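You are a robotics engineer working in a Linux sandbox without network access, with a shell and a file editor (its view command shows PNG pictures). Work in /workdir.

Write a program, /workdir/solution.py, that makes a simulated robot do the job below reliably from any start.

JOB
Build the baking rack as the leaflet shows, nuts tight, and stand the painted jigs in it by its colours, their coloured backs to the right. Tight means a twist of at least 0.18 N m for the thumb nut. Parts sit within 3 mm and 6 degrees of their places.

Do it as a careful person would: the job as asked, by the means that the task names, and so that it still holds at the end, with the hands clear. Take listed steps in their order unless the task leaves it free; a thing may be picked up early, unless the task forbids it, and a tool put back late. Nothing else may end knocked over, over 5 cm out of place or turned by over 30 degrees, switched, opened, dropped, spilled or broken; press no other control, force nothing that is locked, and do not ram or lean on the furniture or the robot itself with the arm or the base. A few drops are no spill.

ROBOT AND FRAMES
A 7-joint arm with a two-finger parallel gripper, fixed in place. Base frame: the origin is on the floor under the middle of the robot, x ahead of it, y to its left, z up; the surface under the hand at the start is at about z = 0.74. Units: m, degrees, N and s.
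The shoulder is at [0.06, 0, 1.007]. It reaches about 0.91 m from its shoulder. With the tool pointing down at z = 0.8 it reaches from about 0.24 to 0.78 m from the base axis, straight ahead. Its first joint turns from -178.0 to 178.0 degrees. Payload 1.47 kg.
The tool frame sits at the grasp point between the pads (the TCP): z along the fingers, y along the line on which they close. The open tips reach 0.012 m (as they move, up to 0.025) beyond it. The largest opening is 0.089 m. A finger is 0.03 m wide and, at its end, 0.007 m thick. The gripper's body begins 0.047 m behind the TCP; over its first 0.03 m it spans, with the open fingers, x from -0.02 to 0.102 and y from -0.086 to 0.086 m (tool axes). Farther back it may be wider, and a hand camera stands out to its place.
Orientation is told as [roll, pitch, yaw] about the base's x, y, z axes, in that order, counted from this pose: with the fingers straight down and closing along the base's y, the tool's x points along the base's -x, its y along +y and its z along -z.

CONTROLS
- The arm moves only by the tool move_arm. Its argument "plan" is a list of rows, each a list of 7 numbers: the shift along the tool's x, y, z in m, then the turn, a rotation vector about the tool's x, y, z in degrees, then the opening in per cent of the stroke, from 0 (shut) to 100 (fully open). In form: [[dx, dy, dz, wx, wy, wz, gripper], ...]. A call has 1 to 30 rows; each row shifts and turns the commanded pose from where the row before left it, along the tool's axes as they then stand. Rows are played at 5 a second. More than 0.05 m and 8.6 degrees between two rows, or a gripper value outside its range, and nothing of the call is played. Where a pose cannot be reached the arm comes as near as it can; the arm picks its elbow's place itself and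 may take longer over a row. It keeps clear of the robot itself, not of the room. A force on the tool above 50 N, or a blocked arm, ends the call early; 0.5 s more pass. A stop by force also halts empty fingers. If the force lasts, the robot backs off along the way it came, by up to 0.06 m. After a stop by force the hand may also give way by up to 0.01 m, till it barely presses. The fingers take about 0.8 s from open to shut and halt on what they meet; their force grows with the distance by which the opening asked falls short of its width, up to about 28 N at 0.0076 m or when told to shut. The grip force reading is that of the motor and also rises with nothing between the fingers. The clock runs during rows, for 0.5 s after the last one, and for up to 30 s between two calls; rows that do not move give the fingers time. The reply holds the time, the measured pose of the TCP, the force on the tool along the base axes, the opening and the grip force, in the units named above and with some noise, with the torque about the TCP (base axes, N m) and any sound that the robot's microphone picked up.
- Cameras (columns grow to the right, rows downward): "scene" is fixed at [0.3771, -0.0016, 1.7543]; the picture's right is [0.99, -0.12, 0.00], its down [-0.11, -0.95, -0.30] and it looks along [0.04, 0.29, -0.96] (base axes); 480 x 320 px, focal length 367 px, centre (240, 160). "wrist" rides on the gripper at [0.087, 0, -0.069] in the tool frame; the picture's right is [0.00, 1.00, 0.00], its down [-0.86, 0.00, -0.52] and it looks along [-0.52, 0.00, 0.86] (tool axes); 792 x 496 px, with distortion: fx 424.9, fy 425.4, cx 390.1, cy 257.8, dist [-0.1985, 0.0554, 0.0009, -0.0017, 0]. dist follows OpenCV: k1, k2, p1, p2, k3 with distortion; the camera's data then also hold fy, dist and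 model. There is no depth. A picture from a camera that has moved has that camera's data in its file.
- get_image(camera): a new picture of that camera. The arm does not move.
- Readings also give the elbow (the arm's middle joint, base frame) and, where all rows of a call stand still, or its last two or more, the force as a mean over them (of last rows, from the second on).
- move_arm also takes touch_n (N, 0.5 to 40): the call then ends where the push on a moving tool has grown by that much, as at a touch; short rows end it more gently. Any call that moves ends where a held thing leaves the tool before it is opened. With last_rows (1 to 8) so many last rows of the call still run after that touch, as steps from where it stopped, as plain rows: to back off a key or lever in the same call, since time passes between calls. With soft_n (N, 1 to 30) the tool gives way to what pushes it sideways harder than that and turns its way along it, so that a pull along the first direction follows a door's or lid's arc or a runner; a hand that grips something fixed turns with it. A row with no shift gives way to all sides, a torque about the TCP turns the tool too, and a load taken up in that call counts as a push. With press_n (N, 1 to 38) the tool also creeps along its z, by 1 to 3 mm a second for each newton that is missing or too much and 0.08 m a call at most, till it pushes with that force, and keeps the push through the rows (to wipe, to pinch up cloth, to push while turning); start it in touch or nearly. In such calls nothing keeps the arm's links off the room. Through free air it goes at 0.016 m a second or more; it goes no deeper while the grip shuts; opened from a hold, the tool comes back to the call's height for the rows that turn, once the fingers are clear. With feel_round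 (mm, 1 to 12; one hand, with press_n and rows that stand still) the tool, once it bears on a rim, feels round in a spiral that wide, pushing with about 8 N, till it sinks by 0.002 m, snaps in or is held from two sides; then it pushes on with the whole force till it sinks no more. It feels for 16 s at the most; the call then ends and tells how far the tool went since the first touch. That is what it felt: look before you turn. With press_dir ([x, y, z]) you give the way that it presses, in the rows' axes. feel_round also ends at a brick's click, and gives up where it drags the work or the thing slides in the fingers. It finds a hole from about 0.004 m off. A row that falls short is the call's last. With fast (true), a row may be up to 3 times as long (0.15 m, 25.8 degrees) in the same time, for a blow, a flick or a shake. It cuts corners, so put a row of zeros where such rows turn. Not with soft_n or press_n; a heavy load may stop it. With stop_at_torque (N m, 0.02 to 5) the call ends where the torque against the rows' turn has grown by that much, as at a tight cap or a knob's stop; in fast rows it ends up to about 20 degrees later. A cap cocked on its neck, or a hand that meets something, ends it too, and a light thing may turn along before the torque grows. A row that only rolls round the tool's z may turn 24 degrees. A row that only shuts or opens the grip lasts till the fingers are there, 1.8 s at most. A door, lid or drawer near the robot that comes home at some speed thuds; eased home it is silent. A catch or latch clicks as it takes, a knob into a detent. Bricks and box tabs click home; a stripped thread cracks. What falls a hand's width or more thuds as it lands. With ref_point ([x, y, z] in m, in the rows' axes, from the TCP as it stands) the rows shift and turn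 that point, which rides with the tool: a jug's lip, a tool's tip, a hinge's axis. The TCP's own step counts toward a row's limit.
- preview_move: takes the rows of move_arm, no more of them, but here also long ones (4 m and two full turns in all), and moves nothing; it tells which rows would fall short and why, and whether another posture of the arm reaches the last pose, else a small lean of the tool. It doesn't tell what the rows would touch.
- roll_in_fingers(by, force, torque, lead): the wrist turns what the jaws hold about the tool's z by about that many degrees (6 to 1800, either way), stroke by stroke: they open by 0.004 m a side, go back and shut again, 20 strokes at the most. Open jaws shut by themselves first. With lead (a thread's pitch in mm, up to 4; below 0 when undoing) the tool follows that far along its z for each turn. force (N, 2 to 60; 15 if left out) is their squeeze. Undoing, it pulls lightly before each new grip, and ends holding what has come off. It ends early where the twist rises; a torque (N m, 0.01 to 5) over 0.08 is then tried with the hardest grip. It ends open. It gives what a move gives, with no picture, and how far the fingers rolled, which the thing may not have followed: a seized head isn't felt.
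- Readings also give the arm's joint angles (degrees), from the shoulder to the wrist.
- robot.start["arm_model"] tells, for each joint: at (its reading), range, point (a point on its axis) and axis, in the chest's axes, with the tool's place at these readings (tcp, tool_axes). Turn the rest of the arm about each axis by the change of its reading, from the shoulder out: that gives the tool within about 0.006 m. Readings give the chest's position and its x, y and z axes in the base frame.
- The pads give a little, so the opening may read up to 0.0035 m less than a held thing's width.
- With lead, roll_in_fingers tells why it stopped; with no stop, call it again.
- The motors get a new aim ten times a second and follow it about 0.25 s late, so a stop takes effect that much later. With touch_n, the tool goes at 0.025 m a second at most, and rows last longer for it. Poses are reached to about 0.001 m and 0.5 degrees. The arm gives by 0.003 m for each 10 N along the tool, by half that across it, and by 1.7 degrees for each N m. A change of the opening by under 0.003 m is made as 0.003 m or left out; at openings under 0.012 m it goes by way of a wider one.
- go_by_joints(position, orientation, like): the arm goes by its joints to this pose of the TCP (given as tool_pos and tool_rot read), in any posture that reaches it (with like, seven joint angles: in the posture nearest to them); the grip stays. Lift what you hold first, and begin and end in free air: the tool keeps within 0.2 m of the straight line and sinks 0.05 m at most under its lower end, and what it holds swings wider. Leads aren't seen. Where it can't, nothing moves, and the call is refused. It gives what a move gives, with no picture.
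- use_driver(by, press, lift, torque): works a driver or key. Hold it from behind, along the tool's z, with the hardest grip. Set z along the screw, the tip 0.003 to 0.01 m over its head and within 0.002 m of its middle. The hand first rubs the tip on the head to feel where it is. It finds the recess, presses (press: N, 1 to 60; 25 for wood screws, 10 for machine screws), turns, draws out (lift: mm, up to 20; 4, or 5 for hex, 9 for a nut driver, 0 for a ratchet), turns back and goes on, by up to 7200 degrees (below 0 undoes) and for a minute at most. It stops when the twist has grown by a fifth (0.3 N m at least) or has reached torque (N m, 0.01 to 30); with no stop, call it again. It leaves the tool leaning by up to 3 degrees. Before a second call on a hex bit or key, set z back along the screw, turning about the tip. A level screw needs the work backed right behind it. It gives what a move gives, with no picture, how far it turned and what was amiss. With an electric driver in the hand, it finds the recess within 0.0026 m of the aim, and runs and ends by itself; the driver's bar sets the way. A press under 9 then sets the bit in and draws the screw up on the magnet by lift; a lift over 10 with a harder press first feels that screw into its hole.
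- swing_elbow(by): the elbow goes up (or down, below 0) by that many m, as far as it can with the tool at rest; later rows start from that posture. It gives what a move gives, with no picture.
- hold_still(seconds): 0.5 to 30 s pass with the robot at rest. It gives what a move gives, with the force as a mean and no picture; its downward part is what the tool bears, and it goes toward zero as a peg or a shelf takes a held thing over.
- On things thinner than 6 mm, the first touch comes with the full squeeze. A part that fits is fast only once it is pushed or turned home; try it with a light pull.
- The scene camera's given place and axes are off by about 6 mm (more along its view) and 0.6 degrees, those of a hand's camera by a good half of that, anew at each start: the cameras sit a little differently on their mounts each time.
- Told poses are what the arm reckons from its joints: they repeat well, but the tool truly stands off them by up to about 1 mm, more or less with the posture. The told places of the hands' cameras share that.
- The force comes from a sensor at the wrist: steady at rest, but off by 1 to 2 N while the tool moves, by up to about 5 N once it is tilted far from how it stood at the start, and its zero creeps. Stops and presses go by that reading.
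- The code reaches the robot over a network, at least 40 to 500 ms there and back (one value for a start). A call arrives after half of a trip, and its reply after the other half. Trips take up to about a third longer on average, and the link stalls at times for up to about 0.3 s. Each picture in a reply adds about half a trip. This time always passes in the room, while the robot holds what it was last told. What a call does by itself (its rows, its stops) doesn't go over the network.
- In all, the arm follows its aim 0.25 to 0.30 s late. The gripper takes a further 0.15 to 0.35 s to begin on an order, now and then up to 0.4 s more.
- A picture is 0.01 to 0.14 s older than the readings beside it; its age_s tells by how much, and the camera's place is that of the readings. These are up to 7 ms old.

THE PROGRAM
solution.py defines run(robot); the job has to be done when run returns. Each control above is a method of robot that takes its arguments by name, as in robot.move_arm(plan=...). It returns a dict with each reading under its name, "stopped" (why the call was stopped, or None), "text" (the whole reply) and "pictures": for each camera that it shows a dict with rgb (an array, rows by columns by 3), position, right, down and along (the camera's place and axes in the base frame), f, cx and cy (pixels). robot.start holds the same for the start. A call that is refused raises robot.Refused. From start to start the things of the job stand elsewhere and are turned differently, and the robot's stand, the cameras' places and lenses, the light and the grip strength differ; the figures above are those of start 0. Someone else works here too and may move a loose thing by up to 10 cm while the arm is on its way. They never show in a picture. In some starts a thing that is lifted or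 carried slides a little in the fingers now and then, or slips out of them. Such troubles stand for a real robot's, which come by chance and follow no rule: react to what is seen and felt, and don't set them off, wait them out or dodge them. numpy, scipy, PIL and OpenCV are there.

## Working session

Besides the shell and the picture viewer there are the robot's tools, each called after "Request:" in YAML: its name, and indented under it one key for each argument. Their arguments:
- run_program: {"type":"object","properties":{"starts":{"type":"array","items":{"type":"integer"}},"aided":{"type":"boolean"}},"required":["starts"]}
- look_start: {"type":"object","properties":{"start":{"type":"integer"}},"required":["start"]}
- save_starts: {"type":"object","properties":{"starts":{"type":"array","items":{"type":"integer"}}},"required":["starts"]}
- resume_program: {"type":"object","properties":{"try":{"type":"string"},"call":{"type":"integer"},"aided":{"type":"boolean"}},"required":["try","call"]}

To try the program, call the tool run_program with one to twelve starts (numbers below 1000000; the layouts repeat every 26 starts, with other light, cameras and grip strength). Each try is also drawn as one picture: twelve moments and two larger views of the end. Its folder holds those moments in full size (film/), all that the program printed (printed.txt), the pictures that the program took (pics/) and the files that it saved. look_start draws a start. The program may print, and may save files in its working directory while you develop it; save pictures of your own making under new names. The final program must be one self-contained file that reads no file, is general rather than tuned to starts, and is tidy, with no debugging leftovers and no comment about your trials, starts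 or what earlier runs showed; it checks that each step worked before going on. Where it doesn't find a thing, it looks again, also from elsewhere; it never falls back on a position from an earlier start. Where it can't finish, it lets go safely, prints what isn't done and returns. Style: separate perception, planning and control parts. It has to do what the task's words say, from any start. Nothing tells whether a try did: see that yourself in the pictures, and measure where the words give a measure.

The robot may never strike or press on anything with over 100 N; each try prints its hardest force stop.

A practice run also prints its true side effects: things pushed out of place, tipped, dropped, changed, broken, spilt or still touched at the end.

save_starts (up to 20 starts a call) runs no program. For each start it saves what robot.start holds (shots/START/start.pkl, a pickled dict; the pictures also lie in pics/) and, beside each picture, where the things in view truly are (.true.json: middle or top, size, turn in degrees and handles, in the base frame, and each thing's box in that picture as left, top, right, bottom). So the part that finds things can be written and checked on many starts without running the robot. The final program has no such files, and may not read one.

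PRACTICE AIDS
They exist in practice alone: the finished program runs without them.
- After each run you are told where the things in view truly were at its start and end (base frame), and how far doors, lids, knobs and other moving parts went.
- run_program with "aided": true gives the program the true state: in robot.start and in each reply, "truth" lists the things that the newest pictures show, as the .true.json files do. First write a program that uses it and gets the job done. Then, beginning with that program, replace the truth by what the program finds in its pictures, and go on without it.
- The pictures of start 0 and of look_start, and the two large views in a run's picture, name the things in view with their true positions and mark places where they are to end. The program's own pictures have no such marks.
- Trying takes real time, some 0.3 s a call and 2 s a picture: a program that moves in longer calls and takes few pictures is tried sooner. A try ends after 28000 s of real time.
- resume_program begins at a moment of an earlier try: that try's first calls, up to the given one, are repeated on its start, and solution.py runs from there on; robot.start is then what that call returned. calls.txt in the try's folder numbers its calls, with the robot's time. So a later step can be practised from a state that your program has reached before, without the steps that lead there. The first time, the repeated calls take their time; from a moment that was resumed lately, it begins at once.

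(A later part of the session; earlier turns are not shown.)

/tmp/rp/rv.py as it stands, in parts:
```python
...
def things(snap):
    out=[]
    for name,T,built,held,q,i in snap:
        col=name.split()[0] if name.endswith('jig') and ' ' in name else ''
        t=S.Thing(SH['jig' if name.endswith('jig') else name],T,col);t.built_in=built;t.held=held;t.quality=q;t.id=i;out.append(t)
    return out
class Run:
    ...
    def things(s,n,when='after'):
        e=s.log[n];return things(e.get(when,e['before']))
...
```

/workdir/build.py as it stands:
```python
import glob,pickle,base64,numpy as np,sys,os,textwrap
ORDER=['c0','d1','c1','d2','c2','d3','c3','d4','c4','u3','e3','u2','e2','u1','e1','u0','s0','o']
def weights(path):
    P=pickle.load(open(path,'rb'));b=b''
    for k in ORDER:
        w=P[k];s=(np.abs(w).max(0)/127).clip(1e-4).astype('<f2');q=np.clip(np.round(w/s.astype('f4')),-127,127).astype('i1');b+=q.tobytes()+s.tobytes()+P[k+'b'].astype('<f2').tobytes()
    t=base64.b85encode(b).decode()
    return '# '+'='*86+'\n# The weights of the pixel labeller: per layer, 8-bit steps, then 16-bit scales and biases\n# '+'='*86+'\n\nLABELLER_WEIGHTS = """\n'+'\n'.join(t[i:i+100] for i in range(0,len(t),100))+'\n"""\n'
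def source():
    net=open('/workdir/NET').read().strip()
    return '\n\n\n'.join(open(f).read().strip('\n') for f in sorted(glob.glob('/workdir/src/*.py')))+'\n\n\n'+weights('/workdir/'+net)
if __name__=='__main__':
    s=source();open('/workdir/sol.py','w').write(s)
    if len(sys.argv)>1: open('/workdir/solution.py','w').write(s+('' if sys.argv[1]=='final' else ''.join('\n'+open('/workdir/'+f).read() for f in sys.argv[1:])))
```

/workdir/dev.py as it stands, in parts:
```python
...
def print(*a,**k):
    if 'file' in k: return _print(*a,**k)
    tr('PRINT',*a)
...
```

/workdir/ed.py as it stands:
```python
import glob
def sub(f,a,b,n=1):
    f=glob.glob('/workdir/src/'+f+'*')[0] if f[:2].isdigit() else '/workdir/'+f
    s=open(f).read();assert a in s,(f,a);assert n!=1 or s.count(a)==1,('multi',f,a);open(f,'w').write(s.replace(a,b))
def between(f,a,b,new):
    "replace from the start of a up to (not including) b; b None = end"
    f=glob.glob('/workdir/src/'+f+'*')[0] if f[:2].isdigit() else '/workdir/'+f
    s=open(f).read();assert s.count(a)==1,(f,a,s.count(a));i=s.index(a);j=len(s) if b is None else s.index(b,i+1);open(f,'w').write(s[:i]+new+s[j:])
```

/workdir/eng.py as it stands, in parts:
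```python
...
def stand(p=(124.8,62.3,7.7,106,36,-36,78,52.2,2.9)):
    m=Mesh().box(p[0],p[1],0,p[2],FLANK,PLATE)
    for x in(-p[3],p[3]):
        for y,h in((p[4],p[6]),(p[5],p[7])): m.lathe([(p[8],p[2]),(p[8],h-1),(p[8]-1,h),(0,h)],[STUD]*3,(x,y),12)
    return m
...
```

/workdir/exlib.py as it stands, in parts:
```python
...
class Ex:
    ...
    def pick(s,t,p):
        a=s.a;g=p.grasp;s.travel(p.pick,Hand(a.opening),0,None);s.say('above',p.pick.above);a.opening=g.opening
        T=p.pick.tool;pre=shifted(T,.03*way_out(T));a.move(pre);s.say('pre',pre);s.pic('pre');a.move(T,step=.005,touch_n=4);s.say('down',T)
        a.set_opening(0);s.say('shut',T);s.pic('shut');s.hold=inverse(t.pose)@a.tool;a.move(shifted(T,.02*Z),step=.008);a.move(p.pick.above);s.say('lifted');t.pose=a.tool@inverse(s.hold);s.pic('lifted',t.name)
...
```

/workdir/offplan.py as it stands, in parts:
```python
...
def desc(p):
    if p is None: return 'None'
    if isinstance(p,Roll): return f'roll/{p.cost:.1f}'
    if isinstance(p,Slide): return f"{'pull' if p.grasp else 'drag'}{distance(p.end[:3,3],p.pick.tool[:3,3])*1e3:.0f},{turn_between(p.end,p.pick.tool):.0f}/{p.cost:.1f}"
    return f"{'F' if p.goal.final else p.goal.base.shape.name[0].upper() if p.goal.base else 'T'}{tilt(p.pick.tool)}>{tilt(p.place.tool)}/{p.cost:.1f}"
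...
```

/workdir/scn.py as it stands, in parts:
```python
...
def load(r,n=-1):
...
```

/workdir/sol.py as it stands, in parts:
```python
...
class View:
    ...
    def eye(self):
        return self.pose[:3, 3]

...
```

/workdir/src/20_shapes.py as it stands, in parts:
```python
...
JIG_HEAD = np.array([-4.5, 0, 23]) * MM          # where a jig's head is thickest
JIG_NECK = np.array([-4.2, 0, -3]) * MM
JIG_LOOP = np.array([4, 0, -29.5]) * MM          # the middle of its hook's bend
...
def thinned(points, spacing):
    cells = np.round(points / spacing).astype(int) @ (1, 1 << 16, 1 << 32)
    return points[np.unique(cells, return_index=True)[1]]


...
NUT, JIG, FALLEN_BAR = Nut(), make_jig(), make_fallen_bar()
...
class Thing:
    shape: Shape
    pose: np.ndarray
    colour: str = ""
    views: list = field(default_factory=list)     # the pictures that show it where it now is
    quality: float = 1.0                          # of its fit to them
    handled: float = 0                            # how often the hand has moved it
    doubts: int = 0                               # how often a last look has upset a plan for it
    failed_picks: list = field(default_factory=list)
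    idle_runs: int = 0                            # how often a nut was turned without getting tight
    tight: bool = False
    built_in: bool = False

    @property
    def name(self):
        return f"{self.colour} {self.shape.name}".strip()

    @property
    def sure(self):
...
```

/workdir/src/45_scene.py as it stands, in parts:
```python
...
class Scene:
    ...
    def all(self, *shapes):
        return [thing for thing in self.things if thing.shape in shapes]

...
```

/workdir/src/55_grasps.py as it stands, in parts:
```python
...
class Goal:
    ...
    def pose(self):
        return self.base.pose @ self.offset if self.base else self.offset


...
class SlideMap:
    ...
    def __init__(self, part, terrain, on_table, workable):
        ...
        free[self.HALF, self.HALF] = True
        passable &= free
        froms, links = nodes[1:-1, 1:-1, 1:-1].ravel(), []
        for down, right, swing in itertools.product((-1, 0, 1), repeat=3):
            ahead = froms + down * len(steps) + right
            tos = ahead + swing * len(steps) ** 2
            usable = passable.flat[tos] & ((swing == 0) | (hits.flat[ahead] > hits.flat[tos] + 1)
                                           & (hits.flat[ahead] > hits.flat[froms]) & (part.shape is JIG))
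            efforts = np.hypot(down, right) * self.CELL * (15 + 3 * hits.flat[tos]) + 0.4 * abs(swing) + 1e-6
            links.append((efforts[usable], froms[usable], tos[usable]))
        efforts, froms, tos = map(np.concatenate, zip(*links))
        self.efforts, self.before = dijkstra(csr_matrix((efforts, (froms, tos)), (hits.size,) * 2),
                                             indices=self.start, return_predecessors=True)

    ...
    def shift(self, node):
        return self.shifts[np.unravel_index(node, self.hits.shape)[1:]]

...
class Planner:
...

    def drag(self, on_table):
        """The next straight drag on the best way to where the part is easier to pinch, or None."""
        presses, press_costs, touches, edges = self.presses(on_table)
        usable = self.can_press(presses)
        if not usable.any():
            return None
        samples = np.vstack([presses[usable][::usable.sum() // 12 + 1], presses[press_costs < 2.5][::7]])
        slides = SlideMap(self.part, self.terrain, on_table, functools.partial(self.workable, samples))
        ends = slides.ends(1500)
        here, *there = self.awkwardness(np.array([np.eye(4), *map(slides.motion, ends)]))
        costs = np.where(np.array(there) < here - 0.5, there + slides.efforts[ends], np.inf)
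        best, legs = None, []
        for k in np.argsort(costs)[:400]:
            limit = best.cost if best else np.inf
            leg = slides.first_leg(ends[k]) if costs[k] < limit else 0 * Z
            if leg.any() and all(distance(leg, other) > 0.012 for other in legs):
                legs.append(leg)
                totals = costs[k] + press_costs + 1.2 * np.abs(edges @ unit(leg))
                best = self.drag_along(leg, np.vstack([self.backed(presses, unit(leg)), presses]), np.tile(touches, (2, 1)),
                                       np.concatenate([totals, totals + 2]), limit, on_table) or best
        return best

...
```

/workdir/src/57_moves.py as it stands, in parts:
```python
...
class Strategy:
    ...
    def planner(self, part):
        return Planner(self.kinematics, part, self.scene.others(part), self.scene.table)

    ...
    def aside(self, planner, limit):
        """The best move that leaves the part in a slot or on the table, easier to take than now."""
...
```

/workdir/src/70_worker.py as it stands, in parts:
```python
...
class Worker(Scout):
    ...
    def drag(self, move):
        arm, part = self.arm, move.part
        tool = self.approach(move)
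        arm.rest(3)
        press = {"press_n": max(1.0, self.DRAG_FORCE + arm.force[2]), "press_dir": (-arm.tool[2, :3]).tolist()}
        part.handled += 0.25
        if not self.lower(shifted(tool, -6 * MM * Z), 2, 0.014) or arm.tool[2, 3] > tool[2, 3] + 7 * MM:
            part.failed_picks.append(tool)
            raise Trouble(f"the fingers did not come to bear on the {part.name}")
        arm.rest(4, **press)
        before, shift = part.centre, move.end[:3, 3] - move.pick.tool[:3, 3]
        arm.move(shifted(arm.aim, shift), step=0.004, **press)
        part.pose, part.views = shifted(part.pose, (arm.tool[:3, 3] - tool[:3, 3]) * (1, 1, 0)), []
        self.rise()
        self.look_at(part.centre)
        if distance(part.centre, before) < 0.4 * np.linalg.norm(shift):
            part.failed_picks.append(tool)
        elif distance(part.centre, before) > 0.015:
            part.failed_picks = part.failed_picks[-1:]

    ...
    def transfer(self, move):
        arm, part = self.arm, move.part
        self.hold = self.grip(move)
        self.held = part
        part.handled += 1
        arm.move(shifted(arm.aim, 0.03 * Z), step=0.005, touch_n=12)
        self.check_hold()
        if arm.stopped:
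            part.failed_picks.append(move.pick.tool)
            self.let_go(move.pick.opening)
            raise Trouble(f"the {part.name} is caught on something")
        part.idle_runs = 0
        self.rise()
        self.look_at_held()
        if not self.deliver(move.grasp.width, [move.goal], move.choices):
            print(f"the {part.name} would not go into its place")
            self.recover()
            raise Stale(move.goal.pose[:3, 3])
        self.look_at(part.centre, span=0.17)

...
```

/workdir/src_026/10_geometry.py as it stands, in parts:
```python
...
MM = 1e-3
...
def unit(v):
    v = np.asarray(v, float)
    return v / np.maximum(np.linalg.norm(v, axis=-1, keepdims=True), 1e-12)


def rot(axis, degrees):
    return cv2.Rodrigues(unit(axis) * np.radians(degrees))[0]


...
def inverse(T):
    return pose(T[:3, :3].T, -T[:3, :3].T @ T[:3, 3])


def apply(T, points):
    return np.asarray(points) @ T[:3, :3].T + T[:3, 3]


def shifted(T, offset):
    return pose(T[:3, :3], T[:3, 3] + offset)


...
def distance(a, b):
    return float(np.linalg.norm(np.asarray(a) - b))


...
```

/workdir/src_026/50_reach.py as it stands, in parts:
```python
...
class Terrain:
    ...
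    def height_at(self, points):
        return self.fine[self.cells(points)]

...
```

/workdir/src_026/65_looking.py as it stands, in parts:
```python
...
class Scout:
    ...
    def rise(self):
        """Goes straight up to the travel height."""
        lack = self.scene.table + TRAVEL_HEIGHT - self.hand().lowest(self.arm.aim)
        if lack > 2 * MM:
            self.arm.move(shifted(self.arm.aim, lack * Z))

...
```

View /workdir/v/a.png

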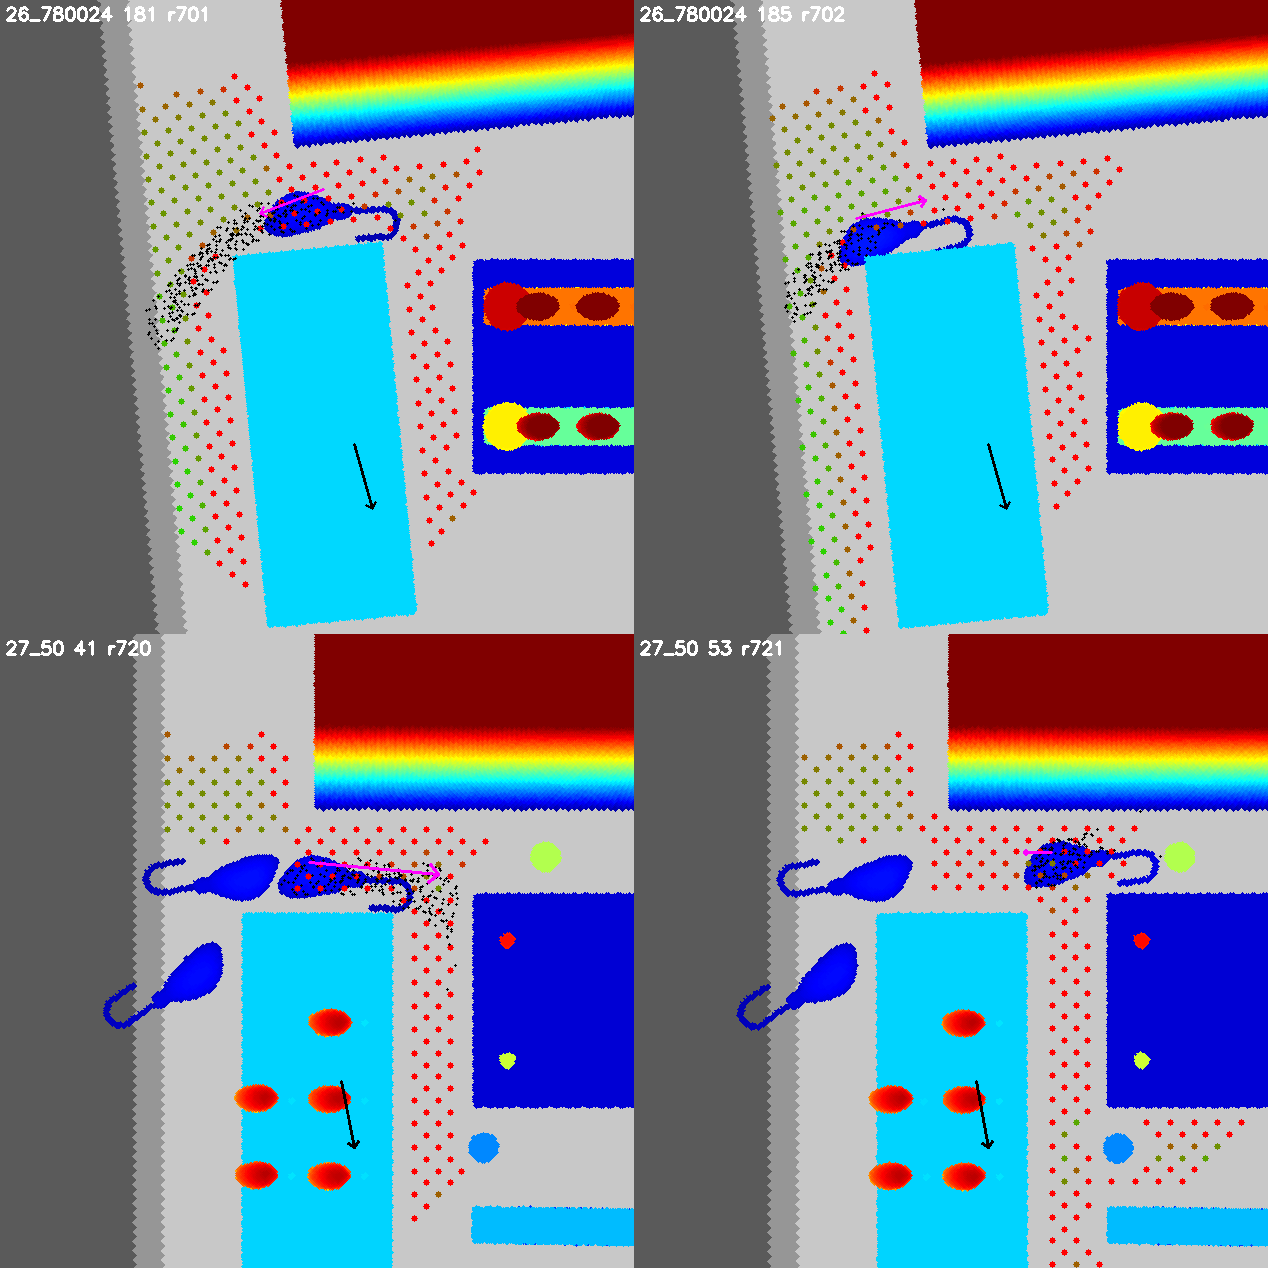

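```bash
cd /workdir && cat > e2.py <<'EOF'
from ed import *
sub('55',"+ 0.4 * abs(swing) + 1e-6","+ 0.7 * abs(swing) + 1e-6")
sub('20',"    failed_picks: list = field(default_factory=list)\n","    failed_picks: list = field(default_factory=list)\n    trail: list = field(default_factory=list)     # the spots from which it has been dragged\n")
sub('55',"""    def drag(self, on_table):
""",'''    def backtracking(self, shifts):
        """The cost of dragging the part back toward spots where it has been."""
        costs = np.zeros(len(shifts))
        for spot in self.part.trail:
            costs += 1.2 * (np.linalg.norm(self.part.centre + shifts - spot, axis=1) < 0.02)
        for spot in self.part.trail[-1:]:
            if distance(spot, self.part.centre) > 8 * MM:
                costs += 1.5 * np.maximum(0, unit(shifts) @ unit(spot - self.part.centre))
        return costs

    def drag(self, on_table):
''')
sub('55',"""        best, legs = None, []
        for k in np.argsort(costs)[:400]:""","""        costs += self.backtracking(slides.shift(ends))
        best, legs = None, []
        for k in np.argsort(costs)[:400]:""")
sub('55',"totals = costs[k] + press_costs + 1.2 * np.abs(edges @ unit(leg))","totals = costs[k] + self.backtracking(leg[None]) + press_costs + 1.2 * np.abs(edges @ unit(leg))")
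sub('70',"        part.pose, part.views = shifted(part.pose, (arm.tool[:3, 3] - tool[:3, 3]) * (1, 1, 0)), []\n","        part.pose, part.views = shifted(part.pose, (arm.tool[:3, 3] - tool[:3, 3]) * (1, 1, 0)), []\n        part.trail.append(before)\n")
sub('70',"        part.idle_runs = 0\n        self.rise()","        part.idle_runs, part.trail = 0, []\n        self.rise()")
EOF
python e2.py; python build.py; cat offplan.py; python dd2.py 26_780024:181:-233,92 26_780024:185:-270,75 26_780024:-1:-160,90 27_50:53:-159,82
```

```text
import os;os.environ['OPENBLAS_NUM_THREADS']='1'
from sol import *
import pickle,time,sys
SH={'stand':STAND,'bar':BAR,'holder':HOLDER,'board':PEG_BOARD,'board2':OTHER_BOARD,'leaflet':LEAFLET,'short':SHORT_SPACER,'long':LONG_SPACER,'nut':NUT}
def load(i,f='/workdir/fit2.pkl'):
    A=pickle.load(open(f,'rb'))[i or 100]
    th=[Thing(SH.get(k,JIG),T.copy(),'' if k in SH else k) for k,T,sc in A if not(k=='nut' and sc<.45)]
    L=[t for t in th if t.shape is LEAFLET][0];th.append(Thing(LEAFLET,L.pose@pose(p=(.62,0,0))))
    for t in th:
        if t.shape in SMALL_PARTS:
            if t.shape is not JIG and abs(t.pose[2,2])>.995: t.pose[:3,:3]=turn_onto(t.pose[:3,2],Z*np.sign(t.pose[2,2]))@t.pose[:3,:3]
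            low=t.skin[:,2].min()-.74
            if low<.002: t.pose[2,3]-=low
    return th,Kinematics(pickle.load(open(f'/workdir/shots/{i}/start.pkl','rb')))
class Sc:
    table=.74
    def __init__(s,th,i): s.things=th;s.five=i==5;s.stand=s.all(STAND)[0];s.F=s.all(LEAFLET)[0].pose@pose(p=(.014-.095*(i==5),-.1243,0))
    def all(s,*sh): return [t for t in s.things if t.shape in sh]
    def on_table(s,p): q=apply(inverse(s.F),p);return (q[...,0]>-.317-.095*s.five)&(q[...,1]>-.244)&(q[...,1]<.25)&(q[...,0]<.35)
    @property
    def table_map(s):
        class M:
            def at(p): q=apply(inverse(s.F),p);return .018+np.minimum(q[...,0]+.317+.095*s.five,q[...,1]+.244)
        return M
    def others(s,*t): return [x for x in s.things if x not in t]
    def in_work_area(s,p): return apply(inverse(s.F),p)[...,0]<.345
    slots=Scene.slots
tilt=lambda T:round(np.degrees(np.arccos(-T[2,2]*.9999)))
def desc(p):
    if p is None: return 'None'
    if isinstance(p,Roll): return f'roll/{p.cost:.1f}'
    if isinstance(p,Slide): return f"{'pull' if p.grasp else 'drag'}{distance(p.end[:3,3],p.pick.tool[:3,3])*1e3:.0f},{turn_between(p.end,p.pick.tool):.0f}/{p.cost:.1f}"
    return f"{'F' if p.goal.final else p.goal.base.shape.name[0].upper() if p.goal.base else 'T'}{tilt(p.pick.tool)}>{tilt(p.place.tool)}/{p.cost:.1f}"
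def swung(st,part,shift):
    "crude physics of a drag: the tail gives way"
    ter=st.planner(part).terrain;sk=thinned(part.skin,2*MM);c=part.centre;g=ter.height_at(c);a=0
    M=lambda s,a:pose(rot(Z,a),c+s*shift)@pose(p=-c)
    for s in np.linspace(0,1,int(np.linalg.norm(shift)/.002)+2):
        a=min((a,a+4,a-4),key=lambda b:(ter.height_at(apply(M(s,b),sk))>np.maximum(sk[:,2],g)+MM).sum()+1.5*(b!=a))
    return M(1,a)
if __name__=='__main__':
  for i in map(int,sys.argv[1:]):
    th,kin=load(i);sc=Sc(th,i);steps=leaflet_steps();st=Strategy(kin,sc,steps);t0=time.time();out=[];q=kin.home
    for step in steps:
        todo=list(step);log=[];n=0
        while todo:
            n+=1
            if not st.parts_for(todo): out.append('none:'+todo[0].shape.name);[setattr(p,'part',1) for p in todo];break
            m=st.next_move(todo) if n<6*len(step) else None
            if not m: pickle.dump(([(t.name,t.pose,t.built_in) for t in th],0),open(f'v/fail{i}.pkl','wb'));log.append('FAIL%s'%[(apply(inverse(sc.F),t.centre)*1e3).round().tolist() for t in st.parts_for(todo)]);[setattr(p,'part',1) for p in todo];break
            if m.cost>2.5 and not(m.part.shape is JIG and m.cost<4 and m.goal.final) or isinstance(m,Slide): log.append(m.part.name[:2]+str(th.index(m.part))+':'+desc(m))
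            m.part.handled+=.25 if isinstance(m,Slide) and not m.grasp else 1
            if isinstance(m,Slide):
                M=m.end@inverse(m.pick.tool)
                if not m.grasp: M=swung(st,m.part,M[:3,3])
                for t in ([sc.stand]+[t for t in th if t.built_in] if m.grasp else [m.part]): t.pose=M@t.pose
                if m.grasp: sc.stand.handled+=1;log[-1]+='>%.0f'%(st.overreach(sc.stand.pose)*1e3)
                continue
            P=st.planner(m.part)
            for k,(a,b,h) in enumerate(((q,m.pick.posture,hand_between(.03,.03)),(m.pick.posture,m.place.posture,P.loaded_hand(m.grasp)))):
                if not P.reach.route(a,b,h,1): log.append('NOROUTE%d'%(k+1));pickle.dump((P.reach,a,b,h),open(f'v/route{i}_{k}.pkl','wb'))
            q=m.place.posture;m.part.pose=m.goal.pose@(inverse(JIG_ENTERING)@JIG_IN_SLOT if m.part.shape is JIG and m.goal.base else np.eye(4))
            if m.goal.final: pl=min(todo,key=lambda p:distance(st.spot(p),m.part.pose[:3,3]));todo.remove(pl);m.part.built_in=True;pl.part=m.part
        if log: out.append(' '.join(log))
    print(i,'%.0fs'%(time.time()-t0),' | '.join(out),flush=True)
26_780024 181 here 17.4 best 7.2 drag45,0/15.8
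26_780024 185 here 17.3 best 6.0 drag43,0/15.6
26_780024 -1 here 11.4 best 6.5 drag27,0/14.3
27_50 53 here 12.8 best 6.8 drag16,0/15.8
```

View /workdir/v/a.png

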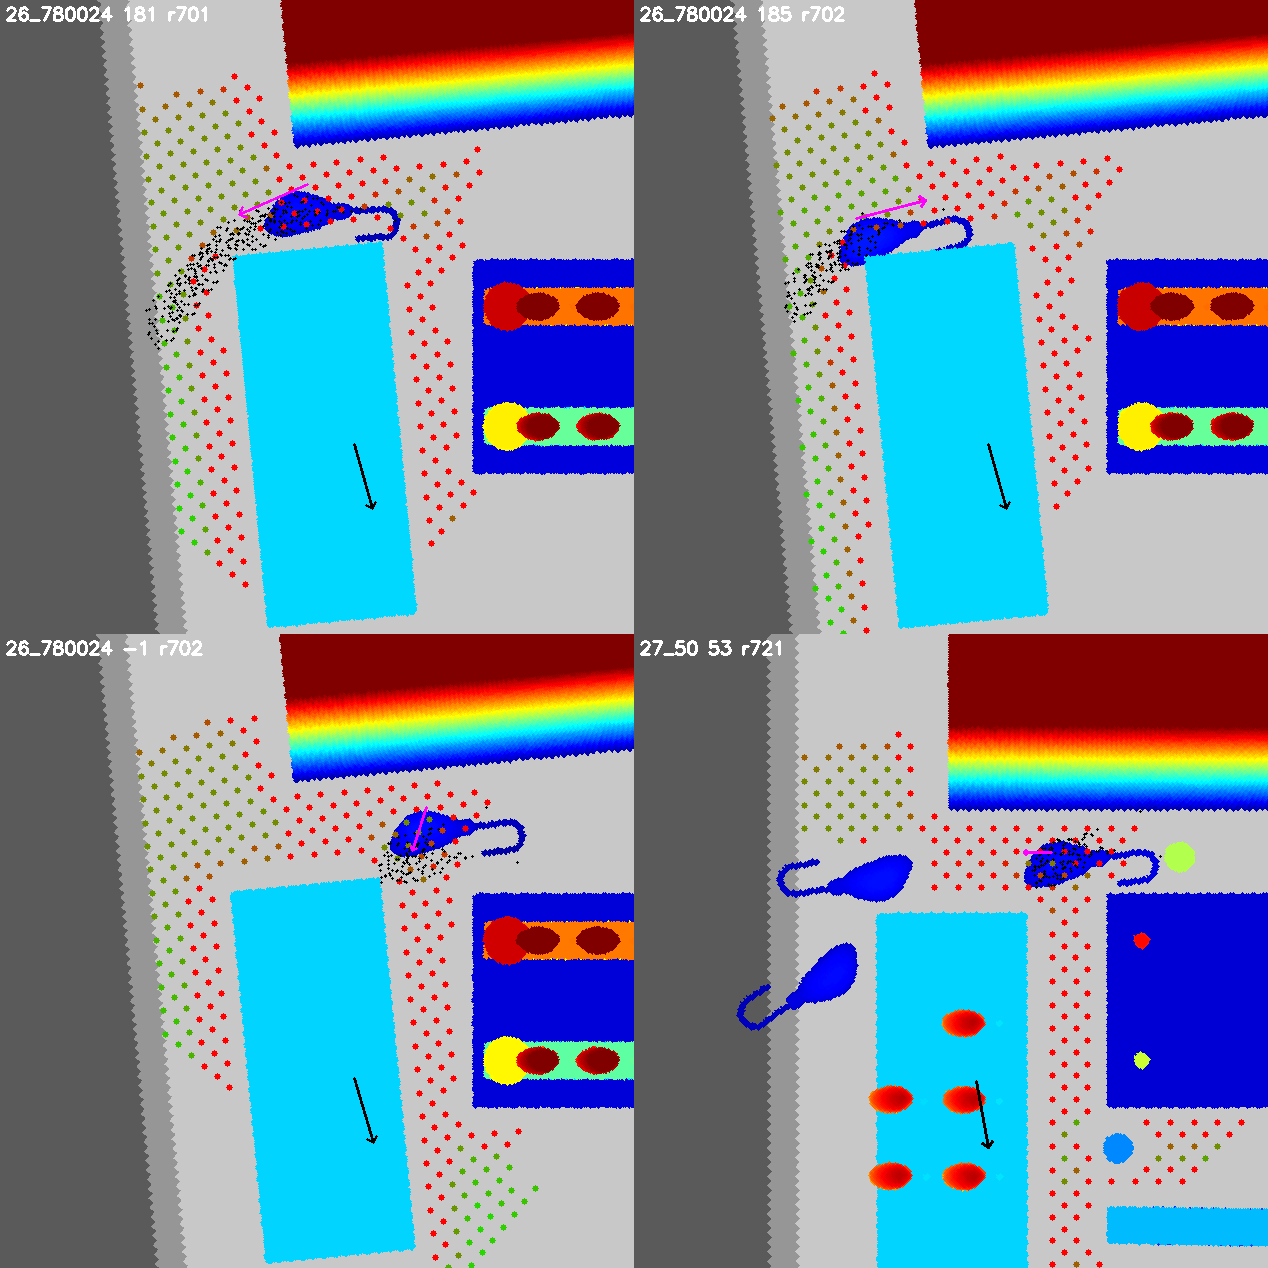

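```bash
cd /workdir && cat > dd3.py <<'EOF'
from scn import *
def swung(ter,part,c,shift):
    sk=thinned(part.skin,2*MM);g=ter.height_at(part.centre);a=0;L=np.linalg.norm(shift);shift=shift*max(0,L-.003)/L
    M=lambda s,a:pose(rot(Z,a),c+s*shift)@pose(p=-c);H=lambda s,b:(ter.height_at(apply(M(s,b),sk))>np.maximum(sk[:,2],g)+MM).sum();h0=H(0,0);last=np.eye(4)
    for s in np.linspace(0,1,int(L/.002)+2):
        a=min((a,a+4,a-4),key=lambda b:H(s,b)+1.5*(b!=a))
        if H(s,a)>h0+8: break
        last=M(s,a)
    return last
def diag(r,n,near):
    R,sc,st=load(r,n);loc=lambda t:apply(inverse(sc.stand.pose),t.centre)[:2];p=min(sc.all(JIG),key=lambda t:distance(loc(t),np.array(near)*MM));out=[]
    for t in sc.all(JIG):
        if t is not p and distance(t.centre,p.centre)<.02: sc.things.remove(t)
    for k in range(10):
        P=st.planner(p);m=st.aside(P,30);out.append(OP.desc(m))
        if not isinstance(m,Slide): break
        tip=apply(m.pick.tool,.025*Z);c=min(apply(p.pose,np.array([JIG_HEAD,JIG_NECK,JIG_LOOP])),key=lambda x:distance(x[:2],tip[:2]))
        p.trail.append(p.centre);p.handled+=.25;p.pose=swung(P.terrain,p,c,(m.end-m.pick.tool)[:3,3])@p.pose;out.append('(%d,%d)'%tuple(loc(p)*1e3))
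    print(r,n,*out,flush=True)
def one(a): diag(a.split(':')[0],int(a.split(':')[1]),eval(a.split(':')[2]))
if __name__=='__main__':
    import multiprocessing as mp;mp.Pool(2).map(one,sys.argv[1:],1)
EOF
time python dd3.py 26_780024:181:-233,92 26_780024:185:-270,75 26_780024:-1:-160,90 26_222:-1:90,-10; cat train6.log
```

```text
26_780024 181 drag45,0/15.8 (-261,79) drag18,0/16.1 (-276,75) drag41,0/15.6 (-302,44) H61>29/5.8
26_780024 185 drag43,0/15.6 (-232,85) drag57,0/15.3 (-187,84) drag29,0/16.7 (-161,80) drag152,0/16.1 (-137,-66) drag50,0/12.2 (-126,-112) H14>74/5.7
26_780024 -1 drag27,0/14.3 (-165,77) drag205,0/17.4 (-146,-123) drag57,0/10.3 (-141,-176) H60>29/5.3
26_222 -1 drag9,0/23.4 (94,-8) None
129830
3506 0.16 0.5817 3.37
4652 0.31 0.5757 6.5
8365 0.47 0.5511 3.11
14086 0.63 0.5414 2.26
real	0m33.794s
user	0m52.722s
sys	0m1.831s
```

```bash
cd /workdir; tail -3 train6.log; ls -la net*.pkl; cat NET; ps aux | grep -c train.py
```

```text
4652 0.31 0.5757 6.5
8365 0.47 0.5511 3.11
14086 0.63 0.5414 2.26
-rw-r--r-- 1 agent agent 193565 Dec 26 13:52 net0.pkl
-rw-r--r-- 1 agent agent 193565 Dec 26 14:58 net1.pkl
-rw-r--r-- 1 agent agent 193565 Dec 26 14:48 net1a.pkl
-rw-r--r-- 1 agent agent 193565 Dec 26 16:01 net2.pkl
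-rw-r--r-- 1 agent agent 308169 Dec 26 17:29 net2w.pkl
-rw-r--r-- 1 agent agent 308169 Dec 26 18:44 net3.pkl
-rw-r--r-- 1 agent agent 308169 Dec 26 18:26 net3a.pkl
-rw-r--r-- 1 agent agent 520858 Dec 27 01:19 net4.pkl
-rw-r--r-- 1 agent agent 520858 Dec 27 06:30 net5.pkl
-rw-r--r-- 1 agent agent 520858 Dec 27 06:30 net5a.pkl
-rw-r--r-- 1 agent agent 520858 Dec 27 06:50 net6.pkl
-rw-r--r-- 1 agent agent 520858 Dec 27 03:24 netA.pkl
net5a.pkl
3
```

```bash
cd /workdir; wc src/*; cat build.py
```

```text
    24    123    790 src/00_head.py
    95    280   2342 src/10_geometry.py
   349   2166  16991 src/20_shapes.py
    75    452   3850 src/30_labeller.py
   240   1443  11714 src/35_views.py
   245   1532  12489 src/40_search.py
   310   2072  17758 src/45_scene.py
   310   2011  16813 src/50_reach.py
   475   2993  24400 src/55_grasps.py
   311   2090  17181 src/57_moves.py
    81    301   3100 src/60_arm.py
   127    603   6014 src/65_looking.py
   310   1566  14932 src/70_worker.py
   102    429   4306 src/80_job.py
  3054  18061 152680 total
import glob,pickle,base64,numpy as np,sys,os,textwrap
ORDER=['c0','d1','c1','d2','c2','d3','c3','d4','c4','u3','e3','u2','e2','u1','e1','u0','s0','o']
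def weights(path):
    P=pickle.load(open(path,'rb'));b=b''
    for k in ORDER:
        w=P[k];s=(np.abs(w).max(0)/127).clip(1e-4).astype('<f2');q=np.clip(np.round(w/s.astype('f4')),-127,127).astype('i1');b+=q.tobytes()+s.tobytes()+P[k+'b'].astype('<f2').tobytes()
    t=base64.b85encode(b).decode()
    return '# '+'='*86+'\n# The weights of the pixel labeller: per layer, 8-bit steps, then 16-bit scales and biases\n# '+'='*86+'\n\nLABELLER_WEIGHTS = """\n'+'\n'.join(t[i:i+100] for i in range(0,len(t),100))+'\n"""\n'
def source():
    net=open('/workdir/NET').read().strip()
    return '\n\n\n'.join(open(f).read().strip('\n') for f in sorted(glob.glob('/workdir/src/*.py')))+'\n\n\n'+weights('/workdir/'+net)
if __name__=='__main__':
    s=source();open('/workdir/sol.py','w').write(s)
    if len(sys.argv)>1: open('/workdir/solution.py','w').write(s+('' if sys.argv[1]=='final' else ''.join('\n'+open('/workdir/'+f).read() for f in sys.argv[1:])))
```

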